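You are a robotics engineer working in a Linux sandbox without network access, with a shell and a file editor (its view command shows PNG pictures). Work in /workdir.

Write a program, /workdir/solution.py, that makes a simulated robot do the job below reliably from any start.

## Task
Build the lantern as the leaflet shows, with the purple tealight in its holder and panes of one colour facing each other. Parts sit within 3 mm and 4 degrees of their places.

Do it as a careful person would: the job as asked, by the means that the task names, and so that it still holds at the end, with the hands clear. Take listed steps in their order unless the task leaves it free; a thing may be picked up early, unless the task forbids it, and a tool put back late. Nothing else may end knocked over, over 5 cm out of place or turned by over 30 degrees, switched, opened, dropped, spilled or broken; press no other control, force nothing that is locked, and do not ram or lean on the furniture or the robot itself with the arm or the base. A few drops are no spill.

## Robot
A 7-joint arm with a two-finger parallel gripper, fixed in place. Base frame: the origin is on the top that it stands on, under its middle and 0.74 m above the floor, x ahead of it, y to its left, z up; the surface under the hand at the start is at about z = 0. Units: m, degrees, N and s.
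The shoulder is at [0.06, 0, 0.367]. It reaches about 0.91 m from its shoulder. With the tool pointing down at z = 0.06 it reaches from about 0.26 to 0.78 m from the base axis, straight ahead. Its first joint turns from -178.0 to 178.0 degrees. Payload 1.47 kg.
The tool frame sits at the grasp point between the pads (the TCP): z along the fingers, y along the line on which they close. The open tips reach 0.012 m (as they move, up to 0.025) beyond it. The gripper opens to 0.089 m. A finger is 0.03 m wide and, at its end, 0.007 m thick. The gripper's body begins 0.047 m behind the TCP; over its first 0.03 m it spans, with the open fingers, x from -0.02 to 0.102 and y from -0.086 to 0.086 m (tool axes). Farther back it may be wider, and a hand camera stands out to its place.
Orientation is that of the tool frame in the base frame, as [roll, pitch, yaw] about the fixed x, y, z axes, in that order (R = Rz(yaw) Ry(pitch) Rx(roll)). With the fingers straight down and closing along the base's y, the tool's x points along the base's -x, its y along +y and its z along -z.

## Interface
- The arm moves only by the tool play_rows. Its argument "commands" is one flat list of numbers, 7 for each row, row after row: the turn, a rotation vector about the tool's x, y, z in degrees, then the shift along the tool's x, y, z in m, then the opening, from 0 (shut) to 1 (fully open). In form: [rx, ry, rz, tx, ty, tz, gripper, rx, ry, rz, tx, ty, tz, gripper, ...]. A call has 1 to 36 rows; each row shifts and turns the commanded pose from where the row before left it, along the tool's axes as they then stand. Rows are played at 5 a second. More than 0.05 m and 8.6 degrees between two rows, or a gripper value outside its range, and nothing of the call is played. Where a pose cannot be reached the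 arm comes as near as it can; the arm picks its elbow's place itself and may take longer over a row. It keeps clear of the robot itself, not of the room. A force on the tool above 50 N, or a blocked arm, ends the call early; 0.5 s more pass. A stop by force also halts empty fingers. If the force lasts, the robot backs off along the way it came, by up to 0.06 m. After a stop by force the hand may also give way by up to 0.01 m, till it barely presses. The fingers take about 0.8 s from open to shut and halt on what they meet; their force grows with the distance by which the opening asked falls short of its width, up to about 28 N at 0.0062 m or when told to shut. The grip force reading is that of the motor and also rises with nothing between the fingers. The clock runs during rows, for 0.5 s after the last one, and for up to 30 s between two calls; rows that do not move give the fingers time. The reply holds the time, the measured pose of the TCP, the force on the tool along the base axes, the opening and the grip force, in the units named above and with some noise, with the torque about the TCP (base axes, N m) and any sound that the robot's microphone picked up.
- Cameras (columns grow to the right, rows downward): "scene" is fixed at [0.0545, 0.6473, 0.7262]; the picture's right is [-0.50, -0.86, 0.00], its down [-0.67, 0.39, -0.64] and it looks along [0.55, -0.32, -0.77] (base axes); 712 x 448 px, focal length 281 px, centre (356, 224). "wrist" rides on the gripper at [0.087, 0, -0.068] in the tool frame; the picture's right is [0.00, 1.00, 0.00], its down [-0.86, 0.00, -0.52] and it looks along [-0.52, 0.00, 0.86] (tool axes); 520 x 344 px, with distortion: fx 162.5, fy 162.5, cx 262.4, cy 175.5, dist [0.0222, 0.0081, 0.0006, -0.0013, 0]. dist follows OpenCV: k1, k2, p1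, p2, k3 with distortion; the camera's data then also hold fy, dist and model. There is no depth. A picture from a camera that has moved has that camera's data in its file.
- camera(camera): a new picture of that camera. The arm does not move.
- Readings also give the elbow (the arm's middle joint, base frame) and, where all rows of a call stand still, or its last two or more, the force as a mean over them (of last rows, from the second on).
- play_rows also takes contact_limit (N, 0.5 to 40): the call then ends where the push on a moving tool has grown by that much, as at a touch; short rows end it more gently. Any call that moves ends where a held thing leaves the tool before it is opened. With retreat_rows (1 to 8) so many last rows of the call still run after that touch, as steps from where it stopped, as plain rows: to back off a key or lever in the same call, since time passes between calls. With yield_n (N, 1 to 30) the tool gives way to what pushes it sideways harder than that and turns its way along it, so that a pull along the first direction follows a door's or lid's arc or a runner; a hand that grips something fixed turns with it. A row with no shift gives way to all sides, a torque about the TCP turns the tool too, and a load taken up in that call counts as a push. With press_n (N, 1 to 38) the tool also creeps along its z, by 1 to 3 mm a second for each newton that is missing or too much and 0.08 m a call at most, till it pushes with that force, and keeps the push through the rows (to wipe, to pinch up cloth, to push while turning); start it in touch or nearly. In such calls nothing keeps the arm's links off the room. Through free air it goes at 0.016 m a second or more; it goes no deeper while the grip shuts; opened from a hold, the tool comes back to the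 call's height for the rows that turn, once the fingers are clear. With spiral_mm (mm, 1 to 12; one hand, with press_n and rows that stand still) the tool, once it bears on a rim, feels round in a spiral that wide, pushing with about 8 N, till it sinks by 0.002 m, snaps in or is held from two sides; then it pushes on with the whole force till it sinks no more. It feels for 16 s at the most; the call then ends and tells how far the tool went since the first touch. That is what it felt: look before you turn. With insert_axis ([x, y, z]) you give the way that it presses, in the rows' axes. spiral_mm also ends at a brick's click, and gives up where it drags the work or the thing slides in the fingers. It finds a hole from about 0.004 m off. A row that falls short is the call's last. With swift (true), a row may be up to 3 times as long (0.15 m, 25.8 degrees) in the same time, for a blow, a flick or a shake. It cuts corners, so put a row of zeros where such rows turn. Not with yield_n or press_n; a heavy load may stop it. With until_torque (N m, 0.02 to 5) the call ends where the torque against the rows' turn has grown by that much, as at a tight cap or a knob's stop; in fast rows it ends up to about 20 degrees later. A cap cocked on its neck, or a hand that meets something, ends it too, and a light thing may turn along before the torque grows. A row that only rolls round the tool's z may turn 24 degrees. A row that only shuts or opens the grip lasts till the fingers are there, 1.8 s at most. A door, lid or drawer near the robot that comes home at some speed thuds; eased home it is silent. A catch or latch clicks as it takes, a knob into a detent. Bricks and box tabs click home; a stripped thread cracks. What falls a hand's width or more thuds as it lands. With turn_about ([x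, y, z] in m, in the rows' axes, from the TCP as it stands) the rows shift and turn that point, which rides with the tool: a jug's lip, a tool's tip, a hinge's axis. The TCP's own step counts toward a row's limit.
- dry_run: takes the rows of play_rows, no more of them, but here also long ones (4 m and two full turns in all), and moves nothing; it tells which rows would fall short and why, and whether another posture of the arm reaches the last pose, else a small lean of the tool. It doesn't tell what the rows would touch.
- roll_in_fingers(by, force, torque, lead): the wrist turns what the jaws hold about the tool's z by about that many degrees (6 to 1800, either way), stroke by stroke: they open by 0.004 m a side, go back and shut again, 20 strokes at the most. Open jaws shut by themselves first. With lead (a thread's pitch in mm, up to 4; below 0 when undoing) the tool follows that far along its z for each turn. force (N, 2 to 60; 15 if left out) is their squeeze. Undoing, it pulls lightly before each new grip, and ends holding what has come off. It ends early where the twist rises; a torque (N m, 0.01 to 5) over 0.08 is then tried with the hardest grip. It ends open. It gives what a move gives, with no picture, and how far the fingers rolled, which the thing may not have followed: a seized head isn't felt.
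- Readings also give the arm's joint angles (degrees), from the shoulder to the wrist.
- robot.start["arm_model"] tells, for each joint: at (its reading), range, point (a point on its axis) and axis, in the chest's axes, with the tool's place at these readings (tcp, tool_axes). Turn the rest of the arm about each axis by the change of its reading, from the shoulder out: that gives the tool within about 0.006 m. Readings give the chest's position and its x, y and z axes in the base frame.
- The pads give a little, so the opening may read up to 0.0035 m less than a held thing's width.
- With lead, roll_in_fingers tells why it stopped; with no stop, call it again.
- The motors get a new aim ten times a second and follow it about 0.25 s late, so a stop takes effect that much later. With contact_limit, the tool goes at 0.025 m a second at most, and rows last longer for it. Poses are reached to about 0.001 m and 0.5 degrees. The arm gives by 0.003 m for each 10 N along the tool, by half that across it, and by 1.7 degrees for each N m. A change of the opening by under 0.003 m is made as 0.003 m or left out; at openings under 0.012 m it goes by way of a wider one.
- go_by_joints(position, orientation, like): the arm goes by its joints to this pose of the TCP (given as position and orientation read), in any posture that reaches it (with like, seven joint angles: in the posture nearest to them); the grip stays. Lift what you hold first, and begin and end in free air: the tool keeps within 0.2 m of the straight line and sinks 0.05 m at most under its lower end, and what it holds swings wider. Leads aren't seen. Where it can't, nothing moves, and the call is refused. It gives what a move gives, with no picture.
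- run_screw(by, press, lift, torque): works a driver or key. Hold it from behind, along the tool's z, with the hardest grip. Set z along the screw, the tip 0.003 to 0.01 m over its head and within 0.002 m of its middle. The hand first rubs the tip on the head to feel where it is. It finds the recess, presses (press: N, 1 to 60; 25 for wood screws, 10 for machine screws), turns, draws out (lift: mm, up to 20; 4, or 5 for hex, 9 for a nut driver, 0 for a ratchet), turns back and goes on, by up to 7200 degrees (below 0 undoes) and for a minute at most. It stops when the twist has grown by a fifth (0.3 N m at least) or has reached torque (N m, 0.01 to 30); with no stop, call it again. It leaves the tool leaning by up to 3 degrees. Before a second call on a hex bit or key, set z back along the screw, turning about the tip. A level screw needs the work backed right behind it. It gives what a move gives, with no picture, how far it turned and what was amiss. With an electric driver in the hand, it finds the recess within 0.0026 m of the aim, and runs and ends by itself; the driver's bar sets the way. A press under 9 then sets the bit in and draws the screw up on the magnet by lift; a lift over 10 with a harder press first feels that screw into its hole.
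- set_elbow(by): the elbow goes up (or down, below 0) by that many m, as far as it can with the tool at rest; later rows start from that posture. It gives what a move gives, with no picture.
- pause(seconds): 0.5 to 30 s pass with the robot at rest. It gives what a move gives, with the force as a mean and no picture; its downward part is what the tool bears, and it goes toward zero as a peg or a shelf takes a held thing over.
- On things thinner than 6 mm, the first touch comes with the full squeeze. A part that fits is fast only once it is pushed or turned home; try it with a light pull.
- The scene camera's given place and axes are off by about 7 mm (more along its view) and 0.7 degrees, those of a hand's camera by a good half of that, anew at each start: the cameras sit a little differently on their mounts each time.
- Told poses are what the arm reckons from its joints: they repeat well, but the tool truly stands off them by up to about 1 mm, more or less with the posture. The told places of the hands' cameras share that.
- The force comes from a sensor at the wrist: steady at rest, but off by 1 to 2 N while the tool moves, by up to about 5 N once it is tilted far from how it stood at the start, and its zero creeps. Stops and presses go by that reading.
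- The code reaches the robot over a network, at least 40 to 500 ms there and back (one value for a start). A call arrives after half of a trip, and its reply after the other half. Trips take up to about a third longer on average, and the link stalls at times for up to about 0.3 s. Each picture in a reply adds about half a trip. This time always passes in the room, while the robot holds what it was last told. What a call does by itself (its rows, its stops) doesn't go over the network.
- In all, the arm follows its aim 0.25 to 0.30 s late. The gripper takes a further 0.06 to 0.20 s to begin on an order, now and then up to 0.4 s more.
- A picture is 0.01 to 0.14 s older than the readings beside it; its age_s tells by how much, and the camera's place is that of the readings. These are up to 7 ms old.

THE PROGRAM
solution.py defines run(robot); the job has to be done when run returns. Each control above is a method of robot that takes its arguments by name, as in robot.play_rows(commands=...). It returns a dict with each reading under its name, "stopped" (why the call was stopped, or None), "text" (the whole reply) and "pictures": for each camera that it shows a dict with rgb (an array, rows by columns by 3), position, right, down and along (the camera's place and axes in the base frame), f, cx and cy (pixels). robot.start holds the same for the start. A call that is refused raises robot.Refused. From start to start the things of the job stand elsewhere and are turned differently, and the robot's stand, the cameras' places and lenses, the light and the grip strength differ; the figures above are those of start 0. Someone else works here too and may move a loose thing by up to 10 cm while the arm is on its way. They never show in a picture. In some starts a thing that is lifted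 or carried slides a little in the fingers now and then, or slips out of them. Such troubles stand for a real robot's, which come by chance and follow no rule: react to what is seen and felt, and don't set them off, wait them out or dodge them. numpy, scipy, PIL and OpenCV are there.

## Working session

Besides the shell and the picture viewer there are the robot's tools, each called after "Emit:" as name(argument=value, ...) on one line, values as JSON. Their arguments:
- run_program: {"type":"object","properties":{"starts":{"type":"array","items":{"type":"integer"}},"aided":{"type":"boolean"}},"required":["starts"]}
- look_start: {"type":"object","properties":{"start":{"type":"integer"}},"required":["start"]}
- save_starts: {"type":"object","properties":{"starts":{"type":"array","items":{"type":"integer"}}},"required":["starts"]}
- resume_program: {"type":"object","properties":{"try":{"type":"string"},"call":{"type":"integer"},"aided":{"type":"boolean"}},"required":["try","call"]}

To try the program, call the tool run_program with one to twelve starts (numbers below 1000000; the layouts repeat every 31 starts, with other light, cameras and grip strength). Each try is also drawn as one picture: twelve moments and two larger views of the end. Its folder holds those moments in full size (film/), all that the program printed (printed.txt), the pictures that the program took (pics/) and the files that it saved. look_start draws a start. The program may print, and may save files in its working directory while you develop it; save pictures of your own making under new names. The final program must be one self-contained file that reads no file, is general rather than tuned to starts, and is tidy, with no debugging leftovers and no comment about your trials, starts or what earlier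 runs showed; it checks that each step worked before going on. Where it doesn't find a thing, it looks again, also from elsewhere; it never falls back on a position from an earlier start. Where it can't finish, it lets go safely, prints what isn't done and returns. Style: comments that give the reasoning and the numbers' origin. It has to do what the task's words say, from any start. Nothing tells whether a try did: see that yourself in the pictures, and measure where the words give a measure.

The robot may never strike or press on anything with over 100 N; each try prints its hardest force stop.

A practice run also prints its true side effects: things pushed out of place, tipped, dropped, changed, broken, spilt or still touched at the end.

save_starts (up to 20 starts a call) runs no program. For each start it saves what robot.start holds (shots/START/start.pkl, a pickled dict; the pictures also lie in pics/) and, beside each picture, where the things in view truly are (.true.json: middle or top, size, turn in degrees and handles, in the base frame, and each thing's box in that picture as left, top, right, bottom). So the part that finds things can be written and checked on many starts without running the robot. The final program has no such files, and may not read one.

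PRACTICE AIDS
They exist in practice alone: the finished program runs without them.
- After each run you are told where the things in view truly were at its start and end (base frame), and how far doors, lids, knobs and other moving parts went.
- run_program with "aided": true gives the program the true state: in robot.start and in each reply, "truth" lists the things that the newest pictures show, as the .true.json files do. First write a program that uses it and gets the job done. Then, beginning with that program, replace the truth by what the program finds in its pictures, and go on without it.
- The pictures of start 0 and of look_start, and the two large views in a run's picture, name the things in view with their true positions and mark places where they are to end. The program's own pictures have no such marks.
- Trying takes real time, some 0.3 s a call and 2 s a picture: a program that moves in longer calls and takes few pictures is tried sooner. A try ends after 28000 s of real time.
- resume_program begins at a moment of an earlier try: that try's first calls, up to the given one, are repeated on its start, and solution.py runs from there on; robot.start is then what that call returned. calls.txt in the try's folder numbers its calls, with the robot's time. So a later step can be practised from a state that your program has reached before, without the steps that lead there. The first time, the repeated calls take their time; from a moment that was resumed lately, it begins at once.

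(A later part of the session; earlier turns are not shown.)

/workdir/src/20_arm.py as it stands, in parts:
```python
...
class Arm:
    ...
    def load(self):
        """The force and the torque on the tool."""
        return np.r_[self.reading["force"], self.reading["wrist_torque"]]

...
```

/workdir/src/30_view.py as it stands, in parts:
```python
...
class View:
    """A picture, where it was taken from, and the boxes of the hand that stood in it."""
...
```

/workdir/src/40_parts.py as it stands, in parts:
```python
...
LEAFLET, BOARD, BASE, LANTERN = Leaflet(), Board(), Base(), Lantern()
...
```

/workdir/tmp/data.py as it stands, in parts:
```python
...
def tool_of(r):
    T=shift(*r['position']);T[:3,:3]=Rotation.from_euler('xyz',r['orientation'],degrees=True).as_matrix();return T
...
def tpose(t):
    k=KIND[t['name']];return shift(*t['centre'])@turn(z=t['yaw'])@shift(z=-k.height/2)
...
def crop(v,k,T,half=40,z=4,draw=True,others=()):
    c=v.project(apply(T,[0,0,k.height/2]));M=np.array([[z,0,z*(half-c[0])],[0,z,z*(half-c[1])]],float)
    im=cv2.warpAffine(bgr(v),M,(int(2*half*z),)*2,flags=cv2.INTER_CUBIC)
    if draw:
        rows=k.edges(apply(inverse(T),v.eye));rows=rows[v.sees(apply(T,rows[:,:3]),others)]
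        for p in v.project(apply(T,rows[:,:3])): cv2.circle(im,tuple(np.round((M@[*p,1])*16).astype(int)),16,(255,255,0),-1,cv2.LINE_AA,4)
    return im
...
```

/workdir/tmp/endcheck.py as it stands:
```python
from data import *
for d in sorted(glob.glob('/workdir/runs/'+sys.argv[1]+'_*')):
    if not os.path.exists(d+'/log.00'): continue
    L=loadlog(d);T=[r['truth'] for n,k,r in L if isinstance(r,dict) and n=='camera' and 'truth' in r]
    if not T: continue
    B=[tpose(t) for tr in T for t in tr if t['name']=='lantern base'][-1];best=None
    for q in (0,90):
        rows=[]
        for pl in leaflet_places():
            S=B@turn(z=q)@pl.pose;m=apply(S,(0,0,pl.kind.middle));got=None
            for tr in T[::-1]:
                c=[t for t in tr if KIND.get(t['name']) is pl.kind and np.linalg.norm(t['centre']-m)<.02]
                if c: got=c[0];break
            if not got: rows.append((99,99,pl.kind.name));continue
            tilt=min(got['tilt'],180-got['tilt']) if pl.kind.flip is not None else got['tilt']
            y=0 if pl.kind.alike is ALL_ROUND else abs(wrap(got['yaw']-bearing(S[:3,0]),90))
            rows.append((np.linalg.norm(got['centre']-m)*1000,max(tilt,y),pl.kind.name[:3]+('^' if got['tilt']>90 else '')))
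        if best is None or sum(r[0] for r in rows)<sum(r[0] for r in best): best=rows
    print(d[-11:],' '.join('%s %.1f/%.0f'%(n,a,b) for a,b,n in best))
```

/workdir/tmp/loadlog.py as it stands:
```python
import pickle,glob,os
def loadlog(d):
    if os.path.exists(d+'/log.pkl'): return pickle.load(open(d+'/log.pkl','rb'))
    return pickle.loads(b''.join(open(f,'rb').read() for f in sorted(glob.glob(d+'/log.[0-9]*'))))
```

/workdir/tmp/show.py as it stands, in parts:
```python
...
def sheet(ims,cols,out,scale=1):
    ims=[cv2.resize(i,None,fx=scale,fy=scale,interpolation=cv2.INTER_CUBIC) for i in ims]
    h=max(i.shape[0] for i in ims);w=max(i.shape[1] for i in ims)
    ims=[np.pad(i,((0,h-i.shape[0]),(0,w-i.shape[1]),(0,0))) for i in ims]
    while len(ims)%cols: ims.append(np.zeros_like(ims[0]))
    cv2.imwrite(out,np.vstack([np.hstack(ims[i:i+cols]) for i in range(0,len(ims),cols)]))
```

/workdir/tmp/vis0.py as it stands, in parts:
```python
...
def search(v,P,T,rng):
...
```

Emit:
run_program(starts=[93,97,98,100,104,105,106,107], aided=true)

```text
start 93: the program ran to its end; ended at 1319 s after 877 calls; force stops 0; side effects: none; picture: runs/034_start93/film.png
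truly, at the start (base frame, m): lantern base middle [0.494, -0.019, 0.013], turned -144.0 degrees; corner post middle [0.748, 0.201, 0.076], turned 45.0 degrees; orange pane middle [0.366, -0.149, 0.062], turned -54.0 degrees; corner post middle [0.71, 0.162, 0.076], turned 135.0 degrees; green pane middle [0.279, -0.213, 0.062], turned -54.0 degrees; corner post middle [0.672, 0.124, 0.076], turned 45.0 degrees; orange pane middle [0.322, -0.181, 0.062], turned -54.0 degrees; corner post middle [0.634, 0.086, 0.076], turned 135.0 degrees; green pane middle [0.235, -0.245, 0.062], turned -54.0 degrees; candle holder middle [0.654, 0.358, 0.012], turned 133.0 degrees; purple tealight middle [0.559, 0.134, 0.017], turned 140.0 degrees; top frame middle [0.225, -0.098, 0.022], turned -144.0 degrees; chimney cap middle [0.632, 0.271, 0.032], turned 45.0 degrees; lantern leaflet middle [0.639, -0.158, 0.133], turned -139.0 degrees; pane board middle [0.256, -0.14, 0.014], turned -144.0 degrees; red t-shirt middle [0.115, -0.337, 0.027], its own corners (two of the hem, then the upper outer ends) [[0.042, -0.373, 0.005], [0.097, -0.209, 0.006], [0.179, -0.31, 0.005], [0.109, -0.361, 0.005]], the middle of its top edge [0.181, -0.309, 0.006], 19% lying open
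truly, at the end (base frame, m): lantern base middle [0.494, -0.019, 0.013], turned -144.0 degrees; corner post middle [0.43, -0.008, 0.075], turned -54.0 degrees; orange pane middle [0.467, 0.019, 0.079], turned 36.0 degrees; corner post middle [0.504, 0.045, 0.075], turned -144.0 degrees; corner post middle [0.483, -0.083, 0.075], turned 35.0 degrees; corner post middle [0.558, -0.029, 0.075], turned 126.0 degrees; top frame middle [0.494, -0.018, 0.137], turned -144.0 degrees; chimney cap middle [0.494, -0.018, 0.158], turned 6.0 degrees; lantern leaflet middle [0.639, -0.158, 0.133], turned -139.0 degrees; post board middle [0.626, 0.208, 0.013], turned -135.0 degrees; pane board middle [0.256, -0.14, 0.014], turned -144.0 degrees
Setback: the tealight does not go in.
The lantern is built.

start 97: the program ran to its end; ended at 1751 s after 1098 calls; force stops 0; side effects: none; picture: runs/034_start97/film.png
truly, at the start (base frame, m): lantern base middle [0.308, -0.37, 0.013], turned -96.0 degrees; corner post middle [0.621, -0.387, 0.076], turned 0.0 degrees; orange pane middle [0.097, -0.385, 0.062], turned -91.0 degrees; corner post middle [0.567, -0.387, 0.076], turned 90.0 degrees; green pane middle [-0.011, -0.384, 0.062], turned -91.0 degrees; corner post middle [0.513, -0.387, 0.076], turned 0.0 degrees; orange pane middle [0.043, -0.385, 0.062], turned -91.0 degrees; corner post middle [0.459, -0.387, 0.076], turned 90.0 degrees; green pane middle [-0.065, -0.383, 0.062], turned -91.0 degrees; candle holder middle [0.426, -0.191, 0.015], turned 83.0 degrees; purple tealight middle [0.525, -0.325, 0.017], turned -34.0 degrees; top frame middle [0.016, -0.26, 0.022], turned 179.0 degrees; chimney cap middle [0.642, -0.284, 0.032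], turned 64.0 degrees; pane board middle [0.015, -0.312, 0.014], turned 179.0 degrees; lantern leaflet middle [0.274, -0.562, 0.133], turned -180.0 degrees; red t-shirt middle [-0.207, -0.32, 0.027], its own corners (two of the hem, then the upper outer ends) [[-0.284, -0.294, 0.005], [-0.13, -0.217, 0.006], [-0.143, -0.345, 0.005], [-0.228, -0.333, 0.005]], the middle of its top edge [-0.14, -0.347, 0.006], 19% lying open
truly, at the end (base frame, m): lantern base middle [0.308, -0.37, 0.013], turned -96.0 degrees; corner post middle [0.359, -0.329, 0.075], turned 174.0 degrees; orange pane middle [0.314, -0.324, 0.079], turned -6.0 degrees; corner post middle [0.257, -0.411, 0.075], turned -6.0 degrees; green pane middle [0.262, -0.366, 0.079], turned -96.0 degrees; corner post middle [0.267, -0.319, 0.075], turned -96.0 degrees; corner post middle [0.349, -0.421, 0.075], turned 84.0 degrees; top frame middle [0.308, -0.37, 0.137], turned 174.0 degrees; chimney cap middle [0.309, -0.37, 0.158], turned 43.0 degrees; lantern leaflet middle [0.274, -0.562, 0.133], turned -180.0 degrees; pane board middle [0.017, -0.312, 0.014], turned 180.0 degrees
Setback: the holder is not seen in its place.
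Setback: the holder is not seen in its place.
Setback: the holder is not seen in its place.
Setback: the holder is not seen in its place.
Setback: the holder is not seen in its place.
Setback: the holder is not seen in its place.
Setback: the post binds in its slot.
The lantern is built.

start 98: the program ran to its end; ended at 1265 s after 807 calls; force stops 0; side effects: none; picture: runs/034_start98/film.png
truly, at the start (base frame, m): lantern base middle [0.272, -0.051, 0.013], turned 63.0 degrees; corner post middle [0.642, 0.095, 0.076], turned 45.0 degrees; orange pane middle [0.246, -0.237, 0.062], turned -42.0 degrees; corner post middle [0.604, 0.056, 0.076], turned 135.0 degrees; green pane middle [0.173, -0.318, 0.062], turned -42.0 degrees; corner post middle [0.566, 0.018, 0.076], turned 45.0 degrees; orange pane middle [0.21, -0.277, 0.062], turned -42.0 degrees; corner post middle [0.528, -0.02, 0.076], turned 135.0 degrees; green pane middle [0.137, -0.358, 0.062], turned -42.0 degrees; candle holder middle [0.426, 0.128, 0.016], turned 173.0 degrees; purple tealight middle [0.535, 0.047, 0.017], turned 40.0 degrees; top frame middle [0.098, -0.216, 0.022], turned -132.0 degrees; chimney cap middle [0.594, 0.174, 0.032], turned -54.0 degrees; post board middle [0.52, 0.102, 0.013], turned -135.0 degrees; lantern leaflet middle [0.486, -0.312, 0.133], turned -130.0 degrees
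truly, at the end (base frame, m): lantern base middle [0.272, -0.051, 0.013], turned 63.0 degrees; corner post middle [0.21, -0.071, 0.075], turned -27.0 degrees; orange pane middle [0.293, -0.011, 0.079], turned -27.0 degrees; corner post middle [0.252, 0.011, 0.075], turned -117.0 degrees; green pane middle [0.313, -0.072, 0.079], turned 63.0 degrees; corner post middle [0.334, -0.032, 0.075], turned 153.0 degrees; orange pane middle [0.25, -0.092, 0.079], turned -27.0 degrees; corner post middle [0.292, -0.113, 0.075], turned 63.0 degrees; green pane middle [0.231, -0.03, 0.079], turned 62.0 degrees; top frame middle [0.273, -0.051, 0.137], turned -27.0 degrees; chimney cap middle [0.273, -0.05, 0.158], turned -84.0 degrees; lantern leaflet middle [0.486, -0.312, 0.133], turned -130.0 degrees; pane board middle [0.138, -0.248, 0.014], turned -131.0 degrees
Setback: the arm stopped on its way (the held thing left the tool; the commanded pose is now the measured one).
Setback: the green pane has been moved.
The lantern is built.

start 100: the program ran to its end; ended at 1210 s after 674 calls; force stops 0; side effects: none; picture: runs/034_start100/film.png
truly, at the start (base frame, m): lantern base middle [0.333, 0.323, 0.013], turned -26.0 degrees; corner post middle [0.4, 0.628, 0.076], turned 85.0 degrees; orange pane middle [0.371, 0.103, 0.062], turned 3.0 degrees; corner post middle [0.395, 0.574, 0.076], turned 175.0 degrees; green pane middle [0.377, -0.005, 0.062], turned 3.0 degrees; corner post middle [0.39, 0.52, 0.076], turned 85.0 degrees; orange pane middle [0.374, 0.049, 0.062], turned 3.0 degrees; corner post middle [0.385, 0.466, 0.076], turned 175.0 degrees; green pane middle [0.38, -0.059, 0.062], turned 3.0 degrees; candle holder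 middle [0.217, 0.499, 0.016], turned 85.0 degrees; purple tealight middle [0.296, 0.544, 0.017], turned -134.0 degrees; top frame middle [0.252, 0.013, 0.022], turned -87.0 degrees; chimney cap middle [0.305, 0.65, 0.032], turned -3.0 degrees; post board middle [0.301, 0.555, 0.013], turned -95.0 degrees
truly, at the end (base frame, m): lantern base middle [0.333, 0.323, 0.013], turned -26.0 degrees; corner post middle [0.272, 0.301, 0.075], turned -26.0 degrees; corner post middle [0.312, 0.384, 0.075], turned -117.0 degrees; corner post middle [0.355, 0.261, 0.075], turned 64.0 degrees; orange pane middle [0.292, 0.343, 0.079], turned 64.0 degrees; corner post middle [0.395, 0.344, 0.075], turned 154.0 degrees; green pane middle [0.354, 0.364, 0.079], turned -26.0 degrees; top frame middle [0.333, 0.323, 0.137], turned 64.0 degrees; chimney cap middle [0.333, 0.323, 0.158], turned -29.0 degrees; post board middle [0.301, 0.555, 0.013], turned -95.0 degrees; lantern leaflet middle [0.561, 0.254, 0.133], turned -92.0 degrees
Setback: the arm stopped on its way (stopped in row 4: the held thing left the tool; the commanded pose is now the measured one).
The lantern is built.

start 104: the program ran to its end; ended at 2184 s after 1213 calls; force stops 0; side effects: none; picture: runs/034_start104/film.png
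truly, at the start (base frame, m): lantern base middle [0.335, -0.363, 0.013], turned 6.0 degrees; corner post middle [0.729, -0.383, 0.076], turned 3.0 degrees; orange pane middle [0.206, -0.328, 0.062], turned -88.0 degrees; corner post middle [0.675, -0.386, 0.076], turned 93.0 degrees; green pane middle [0.098, -0.332, 0.062], turned -88.0 degrees; corner post middle [0.621, -0.389, 0.076], turned 3.0 degrees; orange pane middle [0.152, -0.33, 0.062], turned -88.0 degrees; corner post middle [0.567, -0.392, 0.076], turned 93.0 degrees; green pane middle [0.044, -0.334, 0.062], turned -88.0 degrees; candle holder middle [0.671, -0.205, 0.016], turned 157.0 degrees; purple tealight middle [0.543, -0.327, 0.017], turned -120.0 degrees; top frame middle [0.118, -0.207, 0.022], turned -178.0 degrees; chimney cap middle [0.686, -0.293, 0.032], turned 10.0 degrees; pane board middle [0.12, -0.259, 0.014], turned -178.0 degrees; lantern leaflet middle [0.382, -0.548, 0.133], turned -180.0 degrees; red t-shirt middle [-0.107, -0.32, 0.027], its own corners (two of the hem, then the upper outer ends) [[-0.184, -0.294, 0.005], [-0.03, -0.217, 0.006], [-0.043, -0.345, 0.005], [-0.128, -0.333, 0.005]], the middle of its top edge [-0.04, -0.347, 0.006], 19% lying open
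truly, at the end (base frame, m): lantern base middle [0.336, -0.363, 0.013], turned 6.0 degrees; corner post middle [0.376, -0.313, 0.075], turned -174.0 degrees; corner post middle [0.295, -0.414, 0.075], turned 6.0 degrees; green pane middle [0.331, -0.317, 0.079], turned 6.0 degrees; corner post middle [0.285, -0.323, 0.075], turned -84.0 degrees; orange pane middle [0.289, -0.369, 0.079], turned -84.0 degrees; corner post middle [0.387, -0.404, 0.075], turned 96.0 degrees; top frame middle [0.336, -0.364, 0.137], turned -174.0 degrees; chimney cap middle [0.336, -0.363, 0.158], turned -13.0 degrees; lantern leaflet middle [0.382, -0.548, 0.133], turned -180.0 degrees; pane board middle [0.107, -0.278, 0.014], turned 179.0 degrees
Setback: the post does not go in.
Setback: the arm stopped on its way (stopped in row 4: the held thing left the tool; the commanded pose is now the measured one).
Setback: the orange pane is not seen in its place.
Setback: there is no way to bring the orange pane to its place.
Setback: the orange pane is not where it was seen.
The lantern is built.

start 105: the program ran to its end; ended at 2893 s after 1883 calls; force stops 0; side effects: none; picture: runs/034_start105/film.png
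truly, at the start (base frame, m): lantern base middle [0.477, 0.03, 0.013], turned 57.0 degrees; corner post middle [0.759, 0.21, 0.076], turned 46.0 degrees; orange pane middle [0.362, -0.139, 0.062], turned -55.0 degrees; corner post middle [0.721, 0.171, 0.076], turned 136.0 degrees; green pane middle [0.273, -0.201, 0.062], turned -55.0 degrees; corner post middle [0.684, 0.132, 0.076], turned 46.0 degrees; orange pane middle [0.317, -0.17, 0.062], turned -55.0 degrees; corner post middle [0.646, 0.094, 0.076], turned 136.0 degrees; green pane middle [0.229, -0.231, 0.062], turned -55.0 degrees; candle holder middle [0.555, 0.232, 0.016], turned -155.0 degrees; purple tealight middle [0.776, 0.161, 0.014], turned -138.0 degrees; top frame middle [0.223, -0.084, 0.022], turned -145.0 degrees; chimney cap middle [0.678, 0.261, 0.032], turned -63.0 degrees; pane board middle [0.253, -0.127, 0.014], turned -145.0 degrees; red t-shirt middle [0.115, -0.337, 0.027], its own corners (two of the hem, then the upper outer ends) [[0.042, -0.373, 0.005], [0.097, -0.209, 0.006], [0.179, -0.31, 0.005], [0.109, -0.361, 0.005]], the middle of its top edge [0.181, -0.309, 0.006], 19% lying open; lantern leaflet middle [0.634, -0.154, 0.133], turned -136.0 degrees
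truly, at the end (base frame, m): lantern base middle [0.477, 0.03, 0.013], turned 57.0 degrees; corner post middle [0.54, 0.044, 0.075], turned 147.0 degrees; corner post middle [0.463, 0.094, 0.075], turned -123.0 degrees; green pane middle [0.438, 0.055, 0.079], turned 58.0 degrees; corner post middle [0.413, 0.017, 0.075], turned -33.0 degrees; orange pane middle [0.502, 0.069, 0.079], turned -33.0 degrees; corner post middle [0.49, -0.033, 0.075], turned 57.0 degrees; top frame middle [0.477, 0.03, 0.137], turned 147.0 degrees; chimney cap middle [0.477, 0.03, 0.158], turned -81.0 degrees; post board middle [0.637, 0.216, 0.013], turned -134.0 degrees; lantern leaflet middle [0.634, -0.154, 0.133], turned -136.0 degrees; pane board middle [0.253, -0.127, 0.014], turned -145.0 degrees
Setback: the post is not seen in its place.
Setback: the top frame does not go in.
Setback: the top frame does not go in.
Setback: the top frame does not go in.
Setback: the top frame is not seen in its place.
Setback: the top frame does not go in.
The lantern is built.

start 106: the program ran to its end; ended at 1102 s after 648 calls; force stops 0; side effects: none; picture: runs/034_start106/film.png
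truly, at the start (base frame, m): lantern base middle [0.37, 0.07, 0.013], turned -95.0 degrees; corner post middle [0.76, 0.189, 0.076], turned 39.0 degrees; orange pane middle [0.352, -0.146, 0.062], turned -45.0 degrees; corner post middle [0.718, 0.156, 0.076], turned 129.0 degrees; green pane middle [0.275, -0.222, 0.062], turned -45.0 degrees; corner post middle [0.675, 0.122, 0.076], turned 39.0 degrees; orange pane middle [0.313, -0.184, 0.062], turned -45.0 degrees; corner post middle [0.633, 0.088, 0.076], turned 129.0 degrees; green pane middle [0.237, -0.26, 0.062], turned -45.0 degrees; candle holder middle [0.623, 0.23, 0.016], turned 116.0 degrees; purple tealight middle [0.649, 0.16, 0.017], turned -122.0 degrees; top frame middle [0.206, -0.116, 0.022], turned -135.0 degrees; chimney cap middle [0.709, 0.298, 0.032], turned 39.0 degrees; post board middle [0.639, 0.211, 0.013], turned -141.0 degrees; pane board middle [0.242, -0.153, 0.014], turned -135.0 degrees; lantern leaflet middle [0.618, -0.195, 0.133], turned -135.0 degrees
truly, at the end (base frame, m): lantern base middle [0.37, 0.07, 0.013], turned -95.0 degrees; corner post middle [0.328, 0.12, 0.075], turned -95.0 degrees; corner post middle [0.42, 0.111, 0.075], turned 175.0 degrees; green pane middle [0.324, 0.075, 0.079], turned 85.0 degrees; corner post middle [0.32, 0.028, 0.075], turned -5.0 degrees; orange pane middle [0.374, 0.116, 0.079], turned -5.0 degrees; corner post middle [0.412, 0.02, 0.075], turned 84.0 degrees; top frame middle [0.37, 0.07, 0.137], turned 175.0 degrees; chimney cap middle [0.37, 0.07, 0.158], turned 20.0 degrees; pane board middle [0.242, -0.153, 0.014], turned -135.0 degrees; post board middle [0.639, 0.211, 0.013], turned -141.0 degrees
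The lantern is built.

start 107: the program ran to its end; ended at 1077 s after 705 calls; force stops 0; side effects: none; picture: runs/034_start107/film.png
truly, at the start (base frame, m): lantern base middle [0.425, 0.09, 0.013], turned 148.0 degrees; corner post middle [0.786, 0.239, 0.076], turned 47.0 degrees; orange pane middle [0.376, -0.103, 0.062], turned -47.0 degrees; corner post middle [0.75, 0.2, 0.076], turned 137.0 degrees; green pane middle [0.297, -0.178, 0.062], turned -47.0 degrees; corner post middle [0.713, 0.16, 0.076], turned 47.0 degrees; orange pane middle [0.336, -0.14, 0.062], turned -47.0 degrees; green pane middle [0.258, -0.215, 0.062], turned -47.0 degrees; candle holder middle [0.589, 0.293, 0.016], turned 16.0 degrees; purple tealight middle [0.548, 0.209, 0.017], turned -49.0 degrees; top frame middle [0.23, -0.07, 0.022], turned -137.0 degrees; chimney cap middle [0.702, 0.263, 0.032], turned 106.0 degrees; post board middle [0.664, 0.242, 0.013], turned -133.0 degrees
truly, at the end (base frame, m): lantern base middle [0.425, 0.09, 0.013], turned 148.0 degrees; corner post middle [0.411, 0.154, 0.075], turned -122.0 degrees; corner post middle [0.489, 0.105, 0.075], turned 148.0 degrees; green pane middle [0.386, 0.116, 0.079], turned 58.0 degrees; corner post middle [0.361, 0.076, 0.075], turned -32.0 degrees; orange pane middle [0.45, 0.13, 0.079], turned -32.0 degrees; corner post middle [0.439, 0.027, 0.075], turned 58.0 degrees; top frame middle [0.426, 0.091, 0.137], turned 148.0 degrees; chimney cap middle [0.425, 0.091, 0.158], turned 104.0 degrees; pane board middle [0.267, -0.107, 0.014], turned -136.0 degrees; post board middle [0.664, 0.242, 0.013], turned -133.0 degrees; lantern leaflet middle [0.655, -0.147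, 0.133], turned -131.0 degrees
The lantern is built.
```

```bash
cd /workdir/tmp; export OMP_NUM_THREADS=1; python endcheck.py 034; cat nt; grep -n "holder\|try\|calib" ../runs/034_start97/notes.txt | cut -c1-130 | head -60
```

```text
34_start100 hol 0.0/0 tea 0.5/0 pos 0.5/1 pos 1.0/0 pos 1.0/0 pos 0.5/0 ora 0.6/0 ora 0.8/0 gre 1.4/0 gre 1.0/0 top 0.5/0 cap 0.0/0
34_start104 hol 1.0/0 tea 1.1/0 pos 1.0/0 pos 0.4/0 pos 0.4/0 pos 1.1/0 ora 1.8/0 ora 1.0/0 gre 0.6/1 gre 0.6/0 top 1.1/0 cap 0.0/0
34_start105 hol 1.0/0 tea 1.1/0 pos 0.6/0 pos 0.8/0 pos 0.8/0 pos 0.6/0 ora 0.8/0 ora 0.7/0 gre 1.2/0 gre 0.7/1 top 0.5/0 cap 0.0/0
34_start106 hol 0.0/0 tea 1.1/0 pos 0.8/0 pos 0.2/0 pos 0.2/0 pos 0.2/1 ora 0.5/0 ora 0.5/0 gre 1.1/0 gre 0.5/0 top 0.5/0 cap 0.0/0
34_start107 hol 1.4/0 tea 1.5/0 pos 0.9/0 pos 0.7/0 pos 0.7/0 pos 0.9/0 ora 0.6/0 ora 1.3/0 gre 1.5/0 gre 1.7/0 top 1.5/0 cap 1.0/0
034_start93 hol 0.0/0 tea 1.5/0 pos 0.9/1 pos 0.3/0 pos 0.3/0 pos 0.9/0 ora 1.3/0 ora 0.9/0 gre 0.9/0 gre 1.2/0 top 1.1/0 cap 1.0/0
034_start97 hol 1.4/0 tea 1.1/0 pos 0.4/0 pos 0.4/0 pos 0.4/0 pos 0.4/0 ora 1.3/0 ora 1.0/0 gre 1.0/0 gre 1.0/0 top 0.5/0 cap 1.0/0
034_start98 hol 1.0/0 tea 1.1/0 pos 0.2/0 pos 0.2/0 pos 1.1/0 pos 0.2/0 ora 1.2/0 ora 1.1/0 gre 0.5/0 gre 0.5/1 top 1.1/0 cap 1.4/0
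#!/bin/sh
# nt run from to : compact notes
awk -v a=$2 -v b=$3 '$1>=a && $1<=b' /workdir/runs/$1/notes.txt | grep -v 'found [pogfb]\|found top\|calib\|plans\|lantern moved\|drawn\|sits post\|tops\|^ \|Error' | cut -c1-105
2:19 calibrated [6.0 0.4 4.9] [-0.7 0.1 0.4] 0.94 <-1 0 0 L0/0 y-0.4>
4:19 found holder 0.33056578 <-1 0 0 L155/22>
16:28 calibrated [5.3 0.8 4.5] [-0.6 0.3 0.1] 0.92 <0 0 0 L0/0 y-0.2>
17:34 measured holder 0.73 <0 0 1 L24/22> 3
19:34 pick holder tool lean 24.34 in part 0.00 at target 0.01 drop 0.00
23:63   try 0 0 height 5.32 [-0.4 0.7 0.2]
25:74   sits holder 0.36 [-0.1 -0.3 14.0] <0 2 -2 L0/5>
26:74 SETBACK the holder is not seen in its place
28:92 calibrated [7.2 1.5 4.8] [-0.6 0.1 0.3] 0.86 <0 0 0 L0/0 y-0.5>
30:92 found holder 0.38609022 <-1 0 1 L7/5>
42:101 calibrated [5.5 0.7 4.4] [-0.6 0.2 0.3] 0.90 <0 0 0 L0/0 y-0.3>
44:107   sits holder 0.50 [-0.1 -0.5 14.1] <0 2 -2 L0/5>
45:118 measured holder 0.90 <0 1 1 L8/5> 3
47:118 pick holder tool lean 7.70 in part 0.00 at target 0.01 drop 0.00
51:144   try 0 0 height 5.81 [-0.2 -0.1 0.5]
53:155   sits holder 0.38 [-0.2 -0.5 14.0] <0 3 -2 L0/6>
54:155 SETBACK the holder is not seen in its place
56:174 calibrated [6.3 1.3 4.8] [-0.6 0.1 0.3] 0.91 <0 0 0 L0/0 y-0.4>
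58:174 found holder 0.37948406 <-1 0 0 L12/6>
70:183 calibrated [4.9 0.9 4.5] [-0.5 0.4 0.0] 0.92 <0 0 0 L0/0 y-0.0>
72:189   sits holder 0.25 [0.2 -0.4 14.0] <0 3 -2 L0/6>
73:200 measured holder 0.88 <1 1 1 L8/6> 3
75:200 pick holder tool lean 8.20 in part 0.00 at target 0.01 drop 0.00
79:220   try 0 0 height 5.19 [-0.5 0.3 -0.7]
81:230   sits holder 0.45 [0.3 -0.4 14.0] <-1 3 -2 L0/6>
82:230 SETBACK the holder is not seen in its place
84:248 calibrated [6.2 0.8 4.9] [-0.6 0.1 0.4] 0.93 <0 0 0 L0/0 y-0.5>
86:248 found holder 0.33382702 <-1 0 1 L9/6>
98:257 calibrated [5.5 0.9 4.5] [-0.5 0.2 0.2] 0.91 <0 0 0 L0/0 y-0.3>
100:264   sits holder 0.44 [0.0 -0.7 14.0] <-1 3 -2 L0/6>
101:275 measured holder 0.85 <0 1 1 L7/6> 3
103:275 pick holder tool lean 6.85 in part 0.00 at target 0.01 drop 0.00
107:297   try 0 0 height 4.60 [-0.7 0.9 0.7]
109:308   sits holder 0.35 [0.1 -0.5 14.0] <0 3 -2 L0/6>
110:308 SETBACK the holder is not seen in its place
112:326 calibrated [7.4 2.2 4.9] [-0.5 0.0 0.3] 0.86 <0 0 0 L0/0 y-0.5>
114:326 found holder 0.3824052 <0 0 1 L11/6>
126:335 calibrated [5.3 0.8 4.5] [-0.5 0.3 0.1] 0.91 <0 0 0 L0/0 y-0.1>
128:341   sits holder 0.43 [0.0 -0.5 14.0] <0 3 -2 L0/6>
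129:352 measured holder 0.89 <1 1 1 L8/6> 3
131:352 pick holder tool lean 8.45 in part 0.00 at target 0.01 drop 0.00
135:378   try 0 0 height 5.67 [-0.4 0.2 -0.3]
137:389   sits holder 0.43 [-0.4 -0.4 14.1] <0 2 -2 L0/5>
138:389 SETBACK the holder is not seen in its place
140:408 calibrated [6.7 1.4 5.1] [-0.6 0.1 0.3] 0.90 <0 0 0 L0/0 y-0.4>
142:408 found holder 0.44645673 <-1 1 1 L10/5>
154:417 calibrated [5.4 0.8 4.4] [-0.5 0.3 0.2] 0.92 <0 0 0 L0/0 y-0.2>
156:423   sits holder 0.43 [0.1 -0.3 14.1] <0 2 -2 L0/5>
157:434 measured holder 0.93 <0 1 1 L7/5> 3
159:434 pick holder tool lean 7.49 in part 0.00 at target 0.01 drop 0.00
163:451   try 0 0 height 4.55 [-0.6 0.2 -0.9]
165:462   sits holder 0.39 [0.0 -0.6 14.0] <-1 3 -2 L0/6>
166:462 SETBACK the holder is not seen in its place
168:480 calibrated [6.6 0.7 4.9] [-0.6 0.1 0.3] 0.94 <0 0 0 L0/0 y-0.4>
170:480 found holder 0.3428628 <-2 0 0 L13/6>
182:489 calibrated [5.1 0.9 4.5] [-0.5 0.3 -0.0] 0.91 <0 0 0 L0/0 y-0.0>
184:496   sits holder 0.41 [0.0 -0.7 14.0] <-1 3 -2 L0/6>
185:507 measured holder 0.87 <-1 1 1 L8/6> 3
187:507 pick holder tool lean 8.47 in part 0.00 at target 0.02 drop 0.00
191:528   try 0 0 height 4.28 [-0.3 0.6 0.4]
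```

```bash
cd /workdir/runs; for d in 02[0-9]_* 034_*; do [ -f $d/notes.txt ] && awk -v d=$d '/pick /{h=($3=="holder"); if(h) s=" | L" int($6)"/"int($12)} h&&/try/{s=s" "$3","$4":"$6} h&&/sits holder/{o=o s" ->"$4; h=0} END{if(o) print d o}' $d/notes.txt; done | cut -c1-150 | sed 's/_start/_/' | paste -sd' ' | fold -w 4000; sed -n 17,26p 034_start97/notes.txt; sed -n 45,53p 034_start97/notes.txt
```

```text
020_10 | L15/0 0,0:0.97 ->0.92 020_11 | L0/0 0,0:-0.36 ->0.80 020_13 | L0/0 0,0:2.60 ->0.95 020_14 | L0/0 0,0:-0.25 ->0.94 020_4 | L22/0 0,0:1.46 ->0.89 020_7 | L0/0 0,0:0.14 ->0.89 020_8 | L0/0 0,0:0.11 ->0.91 020_9 | L22/0 0,0:4.62 ->0.93 021_31 | L14/30 0,0:0.97 ->0.92 021_32 | L0/0 ->0.23 | L0/0 0,0:0.31 ->0.95 021_33 | L0/0 0,0:-0.08 ->0.96 021_34 | L18/0 ->0.28 | L27/9 0,0:0.82 ->0.86 021_37 | L7/10 0,0:0.35 ->0.92 021_39 | L0/0 ->0.26 | L0/0 0,0:0.21 ->0.92 022_31 | L20/20 ->0.25 | L10/9 0,0:0.25 ->0.96 022_33 | L0/0 0,0:0.22 ->0.95 022_34 | L18/0 ->0.31 | L55/0 0,0:1.75 ->0.88 022_37 | L4/20 0,0:1.20 ->0.91 022_39 | L0/0 ->0.26 | L0/0 0,0:0.26 ->0.90 022_40 | L24/0 0,0:1.37 ->0.87 022_41 | L15/0 ->0.21 | L9/0 0,0:1.18 ->0.94 022_43 | L0/0 0,0:2.85 ->0.92 025_32 | L7/9 0,0:2.15 ->0.95 025_37 | L4/20 0,0:2.22 ->0.94 025_40 | L26/0 0,0:2.70 ->0.85 025_41 | L15/0 0,0:0.86 ->0.96 025_64 | L0/0 0,0:0.15 ->0.92 025_70 | L0/0 0,0:0.27 ->0.88 025_71 | L21/0 0,0:-0.03 ->0.94 025_72 | L14/0 0,0:1.13 ->0.92 025_77 | L18/20 0,0:1.61 ->0.92 029_37 | L3/20 0,0:1.88 ->0.94 029_70 | L30/60 0,0:0.61 ->0.87 029_72 | L15/0 0,0:0.87 ->0.90 029_77 | L30/60 0,0:0.79 ->0.94 034_100 | L0/0 0,0:-0.02 ->0.91 034_104 | L0/0 0,0:0.21 ->0.76 034_105 | L0/0 0,0:-0.04 ->0.88 034_106 | L0/0 0,0:0.20 ->0.92 034_107 | L0/0 0,0:0.36 ->0.95 034_93 | L5/20 0,0:3.32 ->0.94 034_97 | L24/0 0,0:5.32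 ->0.36 | L7/0 0,0:5.81 ->0.38 | L8/0 0,0:5.19 ->0.45 | L6/0 0,0:4.60 ->0.35 | L8/0 0,0:5.67 ->0.43 | L7/0 0,0:4.55 ->0.39 034_98 | L10/9 0,0:0.36 ->0.95
34 measured holder 0.73 <0 0 1 L24/22> 3
34   plans 1016 2.63
34 pick holder tool lean 24.34 in part 0.00 at target 0.01 drop 0.00
40   expect [-0.8 0.5 -1.3] 0.93
49   gripped 45.20 [-0.3 -0.0 0.1] [0.2 -0.3 -0.2] [0.2 -0.5 0.3 0.5 0.3 0.3]
60   lantern moved [0.3 -3.2 0.1] -0.06 0.75 <0 -3 0 L0/0 y-0.2>
63   try 0 0 height 5.32 [-0.4 0.7 0.2]
74   lantern moved [-0.1 3.5 0.0] 0.13 0.79 <0 1 0 L0/0 y-0.1>
74   sits holder 0.36 [-0.1 -0.3 14.0] <0 2 -2 L0/5>
74 SETBACK the holder is not seen in its place
118 measured holder 0.90 <0 1 1 L8/5> 3
118   plans 2236 3.35
118 pick holder tool lean 7.70 in part 0.00 at target 0.01 drop 0.00
123   expect [-0.1 -0.1 0.1] 0.57
128   gripped 45.20 [0.2 -0.2 0.1] [0.2 -0.0 0.1] [0.0 0.3 0.3 -0.3 0.0 -0.1]
134   lantern moved [0.0 -3.0 0.0] -0.03 0.69 <0 -3 0 L0/0 y-0.4>
144   try 0 0 height 5.81 [-0.2 -0.1 0.5]
155   lantern moved [0.3 3.2 0.0] 0.09 0.83 <0 1 0 L0/0 y-0.3>
155   sits holder 0.38 [-0.2 -0.5 14.0] <0 3 -2 L0/6>
```

```bash
cd /workdir/tmp; cat > mv.py <<'E'
import glob,re,numpy as np,sys
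for d in sorted(sum((glob.glob('/workdir/runs/%s_*'%a) for a in sys.argv[1:]),[])):
    try: L=open(d+'/notes.txt').read().split('\n')
    except: continue
    held=None;o=[]
    for l in L:
        if ' pick ' in l: held=l.split()[2][:2]
        elif ' try ' in l or 'SETBACK' in l: held=None
        elif held and 'lantern moved' in l:
            m=re.search(r'\[(\S+) (\S+) \S+\] (\S+) (\S+)',l);x,y,a,s=map(float,m.groups());o.append('%s%.1f%s'%(held[0],np.hypot(x,y),'?' if s<.55 else ''))
    if o: print(d[-8:],' '.join(o[:16]))
E
python mv.py 025 034
```

```text
_start32 h0.6 t0.9 p0.2 p0.7 p0.4 p0.4 o1.1 o0.8 g1.0 g0.4 t0.3 c1.0
_start37 h0.7 t0.7 p0.6 p1.5 p0.7 p0.5 o0.2 o0.8 g0.5 g0.4 t0.7 c0.6
_start40 h0.4 t0.9 p0.7 p0.9 p0.6 p0.8 o0.4 o0.7 g0.8 g0.7 t0.3 c0.4
_start41 h0.4 t0.4 p0.4 p0.5 p0.4 p0.3 o0.2 o0.6 g0.3 g0.5 t0.1 c0.4
_start64 h0.9 t0.3 p0.4 p0.3 p0.0 p0.2 o0.6 o0.1 g0.2 g0.5 t0.5 c0.6
_start70 h0.3 t0.2 p0.2 p0.4 p0.1 p0.3 o0.8 o0.9 g0.6 g0.4 t0.2 c0.3
_start71 h1.1 t1.1 p0.7 p2.3 p1.2 p1.0 o1.6 o0.9 g0.9 g0.8 t1.4 c0.9
_start72 h0.5 t0.1 p0.6 p0.9 p0.4 p0.3 o0.4 o0.4 g0.4 g0.5 t0.4 c0.4
_start77 h0.5 t0.6 p0.4 p0.5 p0.7 p0.5 o0.5 o0.6 g0.3 g0.3 t0.6 c0.6
start100 h0.6 t0.3 p0.2 p0.5 p0.4 p0.6 o1.1 o1.3 g0.6 g0.5 t0.4 c0.6
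start104 h0.6 t0.6 p0.1 p0.5 p0.4 p0.6 p0.7 o0.7 o0.5 g0.4 g0.3 o0.7 t2.3 c0.4
start105 h0.2 t0.4 p0.3 p1.5 p0.4 p0.1 o0.7 o0.8 g0.4 g0.5 t4.6 t4.0 t4.4 t4.1 t4.0 c0.5
start106 h0.4 t0.9 p0.3 p0.8 p0.4 p0.5 o0.1 o0.5 g0.9 g0.6 t0.3 c0.5
start107 h0.1 t0.3 p0.3 p0.2 p0.4 p0.1 o0.5 o0.5 g0.4 g0.4 t0.5 c0.4
_start93 h0.3 t4.0 t4.3 p0.7 p1.5 p0.8 p1.0 o0.6 o0.8 g1.0 g0.6 t0.1 c1.1
_start97 h3.2 h3.0 h3.0 h3.5 h2.8 h3.3 h2.6 t0.7 p0.6 p1.0 p0.3 p1.1 o1.0 o1.0 g0.7 g1.7
_start98 h0.4 t0.2 p0.3 p0.3 p0.5 p0.8 o0.4 o0.6 g0.8 g0.6 t0.5 c0.5
```

```bash
cd /workdir/tmp; grep -n "SETBACK" ../runs/034_start{93,98,104,105,97}/notes.txt | cut -c13-110 | grep -v holder; ./nt 034_start93 70 260 | cut -c1-90 | awk '!/try/ || NR%3==0' | head -30
```

```text
start93/notes.txt:52:214 SETBACK the tealight does not go in
start98/notes.txt:94:333 SETBACK the arm stopped on its way (the held thing left the tool; the com
start98/notes.txt:191:614 SETBACK the green pane has been moved
start104/notes.txt:114:461 SETBACK the post does not go in
start104/notes.txt:157:590 SETBACK the arm stopped on its way (stopped in row 4: the held thing le
start104/notes.txt:205:718 SETBACK the orange pane is not seen in its place
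start104/notes.txt:267:869 SETBACK there is no way to bring the orange pane to its place
start104/notes.txt:289:917 SETBACK the orange pane is not where it was seen
start105/notes.txt:140:450 SETBACK the post is not seen in its place
start105/notes.txt:265:865 SETBACK the top frame does not go in
start105/notes.txt:312:1101 SETBACK the top frame does not go in
start105/notes.txt:352:1324 SETBACK the top frame does not go in
start105/notes.txt:398:1562 SETBACK the top frame is not seen in its place
start105/notes.txt:449:1774 SETBACK the top frame does not go in
start97/notes.txt:212:610 SETBACK the post binds in its slot
79 measured tealight 0.96 <0 0 0 L1/0> 3
79   usual 0.98 <0 1 0 L0/0>
79 pick tealight tool lean 0.00 in part 0.00 at target 0.01 drop 0.00
85   expect [0.8 -0.3 -1.1] 0.97
88   gripped 36.50 [-0.3 0.1 0.2] [0.2 0.2 -0.2] [0.0 -0.1 0.2 0.0 0.2 0.0]
98   try 0 0 height 7.87 [-0.2 0.0 0.1]
111   try 1.50 0 height 8.10 [-0.3 0.2 0.1]
129   try 0 -1.50 height 7.80 [-0.1 0.3 0.2]
149   try 1.50 1.50 height 8.00 [-0.2 0.4 0.4]
173   try -1.50 1.50 height 8.00 [-0.1 0.5 0.5]
185   try 0 3 height 7.80 [0.3 0.6 -0.1]
213   try -6 0 height 8.00 [-0.2 0.5 0.3]
214 SETBACK the tealight does not go in
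247 found tealight 0.5954793 <0 0 -1 L2/0>
247 found cap 0.24757917 <0 -1 -1 L1/0>
254   sits tealight 0.00 [0.0 -0.0 15.0] <-65 -150 18 L0/0>
```

```bash
cd /workdir/tmp; export OMP_NUM_THREADS=1; cat replay.py | head -50; sed -n '/^def crop/,/^def [a-bd-z]/p' data.py | head -20; cat show.py | head -20; grep -n "lantern moved" ../runs/034_start93/notes.txt | head -4;  grep -n -B2 -A2 "lantern moved.*\[-\?[34]\|lantern moved \[\S* -\?[34]" ../runs/034_start105/notes.txt | head -12
```

```text
"""replays a log through the dev build that made it, up to call N, and keeps the job's state"""
import sys,pickle,importlib.util,numpy as np
from loadlog import loadlog
class Stop(BaseException): pass
class Fake:
    class Refused(Exception): pass
    def __init__(s,L,n): s.L=L;s.i=0;s.n=n;s.start=L[0][2];s.log=L[:1]
    def __getattr__(s,name):
        if name.startswith('_'): raise AttributeError(name)
        def call(**kw):
            s.i+=1
            if s.i>s.n: raise Stop
            n,k,r=s.L[s.i];assert n==name,(s.i,n,name);s.log=s.L[:s.i+1]
            if isinstance(r,str): raise s.Refused(r)
            return r
        return call
def plain(o,memo):
    """state without class references, so that newer code can load it"""
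    return o
if __name__=='__main__':
    run,n=sys.argv[1],int(sys.argv[2])
    spec=importlib.util.spec_from_file_location('sol','/workdir/runs/%s/solution.py'%run);S=importlib.util.module_from_spec(spec);sys.modules['sol']=S;spec.loader.exec_module(S)
    L=loadlog('/workdir/runs/'+run);r=Fake(L,n);S.REC=r
    job=S.Job(r)
    try: job.build()
    except Stop: pass
    P=lambda ps:[(p.kind.name,p.pose,job.places.index(p.place) if p.place else None) for p in ps]
    pickle.dump(dict(start=r.start,reading=job.arm.reading,aim=job.arm.aim,table=job.table,mount=job.mount_error,racks=job.racks,spots=job.spots,heaps=getattr(job,"heaps",[]),fixed=P(job.fixed),loose=P(job.loose),built=P(job.built)),open('/workdir/tmp/state_%s_%d.pkl'%(run,n),'wb'))
    print('\n'.join(S.NOTES[-3:]))
def crop(v,k,T,half=40,z=4,draw=True,others=()):
    c=v.project(apply(T,[0,0,k.height/2]));M=np.array([[z,0,z*(half-c[0])],[0,z,z*(half-c[1])]],float)
    im=cv2.warpAffine(bgr(v),M,(int(2*half*z),)*2,flags=cv2.INTER_CUBIC)
    if draw:
        rows=k.edges(apply(inverse(T),v.eye));rows=rows[v.sees(apply(T,rows[:,:3]),others)]
        for p in v.project(apply(T,rows[:,:3])): cv2.circle(im,tuple(np.round((M@[*p,1])*16).astype(int)),16,(255,255,0),-1,cv2.LINE_AA,4)
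    return im
def runlog(d,err=None):
import sys,cv2,numpy as np,pickle
def sheet(ims,cols,out,scale=1):
    ims=[cv2.resize(i,None,fx=scale,fy=scale,interpolation=cv2.INTER_CUBIC) for i in ims]
    h=max(i.shape[0] for i in ims);w=max(i.shape[1] for i in ims)
    ims=[np.pad(i,((0,h-i.shape[0]),(0,w-i.shape[1]),(0,0))) for i in ims]
    while len(ims)%cols: ims.append(np.zeros_like(ims[0]))
    cv2.imwrite(out,np.vstack([np.hstack(ims[i:i+cols]) for i in range(0,len(ims),cols)]))
22:55   lantern moved [-0.3 0.0 0.1] 0.02 1.00 <0 1 0 L0/0 y-0.2>
24:69   lantern moved [-0.3 0.1 0.1] -0.02 0.90 <0 1 0 L0/0 y-0.2>
32:95   lantern moved [2.2 -3.3 0.0] 0.07 0.75 <2 -2 0 L0/0 y-0.1>
55:247   lantern moved [-2.0 1.9 -0.0] 0.02 0.92 <0 0 0 L0/0 y-0.1>
242-693   gripped 37.20 [0.3 -0.1 0.1] [0.1 -0.2 0.1] [-0.4 0.3 2.4 -0.7 -0.3 0.0]
243-701   held [-0.1 0.1 1.0] [0.5 0.4 0.2] 0.78 <0 -1 1 L1/1 y0.0>
244:701   lantern moved [1.5 -4.4 0.0] 2.89 0.68 <2 -3 -1 L0/0 y2.6>
245-701   tops [0.1 -0.0 0.2 0.4] [-0.4 -0.1 -0.0 -0.7]
246-706   try 0 0 height 10.37 [-1.0 0.5 0.2]
--
266-879   try 0 0 height -0.38 [-1.0 -0.2 -0.7]
267-900 found base 0.08/<0 0 0 L0/0 y-0.1>
268:900   lantern moved [-1.8 3.6 0.0] -2.69 0.87 <0 0 -1 L0/0 y-0.0>
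269-900 found fixed 0.14/<-17 17 3 L1/0 y-0.5> 0.42/<1 1 -8 L0/0 y-0.2> 0.41/<0 1 -9 L0/0 y-0.4>
270-900 found cap 0.2084262 <1 0 -2 L3/0>
--
```

```bash
cd /workdir/tmp; export OMP_NUM_THREADS=1; cat > ov.py <<'E'
"""collects the pictures over the seat with the true base pose"""
from data import *
import re
out=[]
for d in sorted(glob.glob('/workdir/runs/034_*')):
    N=open(d+'/notes.txt').read().split('\n');L=loadlog(d);held=None
    for l in N:
        if 'calibrated' in l: m=[float(v) for v in re.findall(r'-?\d+\.\d',l)[:6]];mount=np.r_[np.array(m[:3])/1000,m[3:]]
        if ' pick ' in l: held=l.split()[2]
        elif ' try ' in l or 'SETBACK' in l: held=None
        elif held and 'lantern moved' in l:
            i=int(l.split()[0]);r=L[i][2];last=[x[2] for x in L[:i] if isinstance(x[2],dict) and 'position' in x[2]][-1]
            out.append(dict(run=d[-3:],i=i,held=held,pic=r['pictures']['wrist'],tool=tool_of(last),gap=last['finger_gap'],mount=mount,truth=r['truth'],line=l))
pickle.dump(out,open('ov.pkl','wb'))
E
python ov.py; cat > t15.py <<'E'
from data import *
O=pickle.load(open('ov.pkl','rb'));ims=[]
for o in O:
    if (o['run'],o['i']) in (('t93',95),('t97',60),('105',701)):
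        v=View(o['pic'],o['tool'],o['gap'],o['mount']);T=tpose([t for t in o['truth'] if t['name']=='lantern base'][0]);ims.append(crop(v,BASE,T,half=130 if o['held']!='top' else 65,z=2 if o['held']!='top' else 4))
sheet(ims,3,'a.png')
E
python t15.py
```

```text
(no output)
```

View /workdir/tmp/a.png

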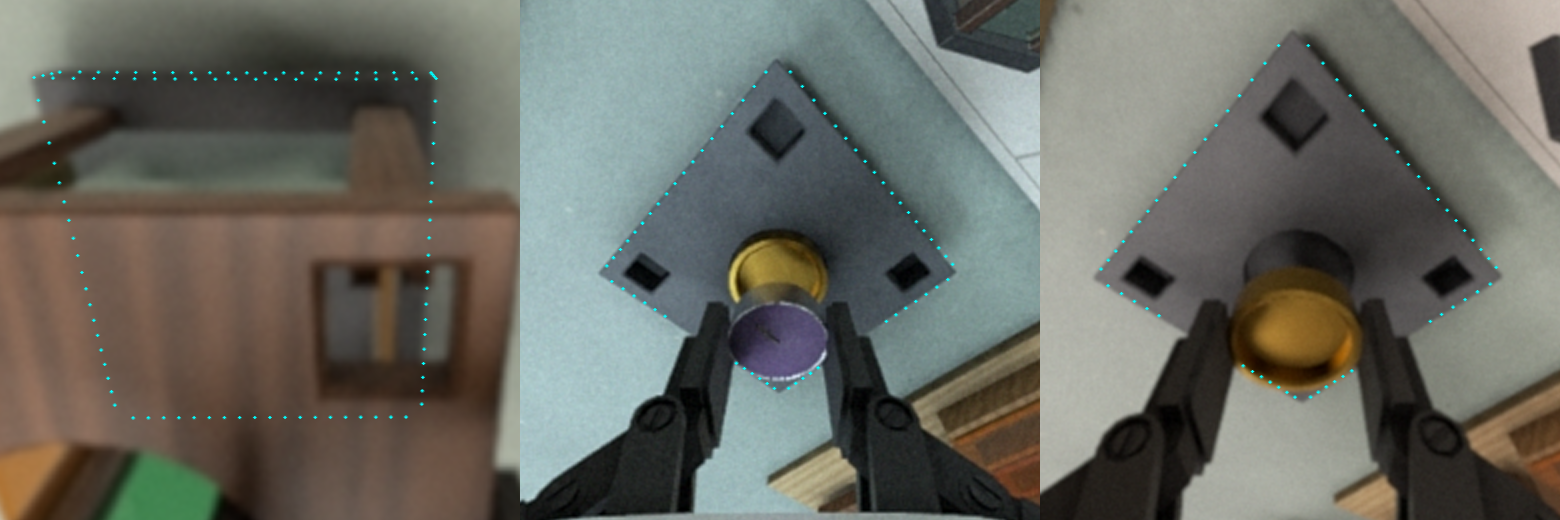

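```bash
cd /workdir/tmp; ./nt 034_start104 255 462 | grep -v "usual\|expect"| cut -c1-90 | awk '!/try/ || NR%3==0' | tail -22; echo; ./nt 034_start105 380 520 | grep -v "usual\|expect\|found" | cut -c1-90; grep "^450 " ../runs/034_start105/notes.txt; echo; sed -n 203,212p ../runs/034_start97/notes.txt; echo;  sed -n 186,191p ../runs/034_start98/notes.txt
```

```text
264     grooves 0.53 True
271 measured post 0.99 <-2 -1 0 L1/0 y-91.4> 2
271   grooves 0.39 <-2 -1 0 L1/0 y180.0>
271 pick post tool lean 29.61 in part 30.00 at target 30.03 drop 0.00
278   gripped 16.00 [0.1 -0.2 -0.0] [-0.2 0.0 -0.0] [0.0 0.1 0.3 0.1 -0.2 -0.1]
301   try 0 0 height 20.39 [0.5 0.1 1.3]
319   try 1.50 0 height 15.20 [0.0 0.3 2.1]
346   try 0 -1.50 height 15.81 [0.1 0.5 1.7]
375   try 1.50 1.50 height 15.20 [0.6 0.6 1.9]
411   try -1.50 1.50 height 15.41 [0.6 0.4 1.4]
440   try 0 3 height 15.31 [0.5 0.6 1.0]
460   try -6 0 height 12.40 [0.4 0.4 0.8]
461 SETBACK the post does not go in

390     grooves 0.21 True
401 measured post 0.81 <0 0 -5 L0/0 y178.6> 3
401   grooves 0.17 <0 0 -1 L0/0 y178.6>
401 pick post tool lean 0.09 in part 0.00 at target 0.04 drop 0.00
417   gripped 16.00 [0.3 -0.5 0.3] [0.0 0.4 -0.1] [0.1 0.0 0.2 0.0 0.2 0.0]
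439   try 0 0 height -0.59 [-0.6 0.4 0.4]
450     grooves 0.33 True
450 SETBACK the post is not seen in its place
475     grooves 0.28 True
481 measured orange pane 0.67 <0 0 -1 L1/2 y-1.1> 3
481 pick orange pane tool lean 1.03 in part 0.00 at target 0.04 drop 0.00
496   gripped 2.90 [-0.1 0.3 0.5] [-0.2 0.0 0.0] [-1.0 -0.7 0.0 -0.5 1.3 0.5]
511   try 0 0 height 1.33 [-0.6 0.2 0.4]
450   lantern moved [-0.1 0.1 -0.0] 0.06 0.89 <0 1 -1 L0/0 y-0.3>
450   sits post 0.67 [0.4 -0.4 130.0] <0 1 -1 L0/0 y179.8>
450     grooves 0.33 True
450   sits post 0.68 [0.1 0.7 130.0] <1 0 -1 L0/0 y179.6>
450   sits post 0.84 [0.2 0.7 130.0] <0 1 -1 L0/0 y179.8>
450   sits post 0.40 [0.4 -0.6 130.0] <0 0 -1 L0/0 y179.6>
450   sits post 0.67 [0.4 -0.4 130.0] <0 1 -1 L0/0 y179.8>
450 SETBACK the post is not seen in its place

585   sits tealight 0.86 [-0.2 0.6 15.0] <0 0 0 L0/0>
592 measured post 0.85 <0 0 -7 L0/0 y103.7> 3
592   usual 0.72 <0 0 0 L0/0 y90.0>
592   grooves 0.12 <0 0 -7 L0/0 y-166.3>
592   plans 40 0.86
592 pick post tool lean 0.10 in part 0.00 at target 0.02 drop 0.00
597   expect [-0.6 -0.6 0.0] 0.79
600   gripped 18.00 [-0.2 -0.2 -0.0] [-0.2 0.1 0.0] [0.8 0.3 0.2 0.6 0.2 -2.2]
609   drawn 7 [0.9 -0.3 -3.6 -0.3 0.3 -2.7]
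610 SETBACK the post binds in its slot

609 measured green pane 0.79 <0 -1 0 L2/2 y0.1> 3
609   usual 0.78 <0 -1 0 L2/2 y0.0>
609   plans 22 4.55
609 pick green pane tool lean 29.68 in part 30.00 at target 30.01 drop 0.00
614   expect [-0.0 0.4 0.6] 0.23
614 SETBACK the green pane has been moved
```

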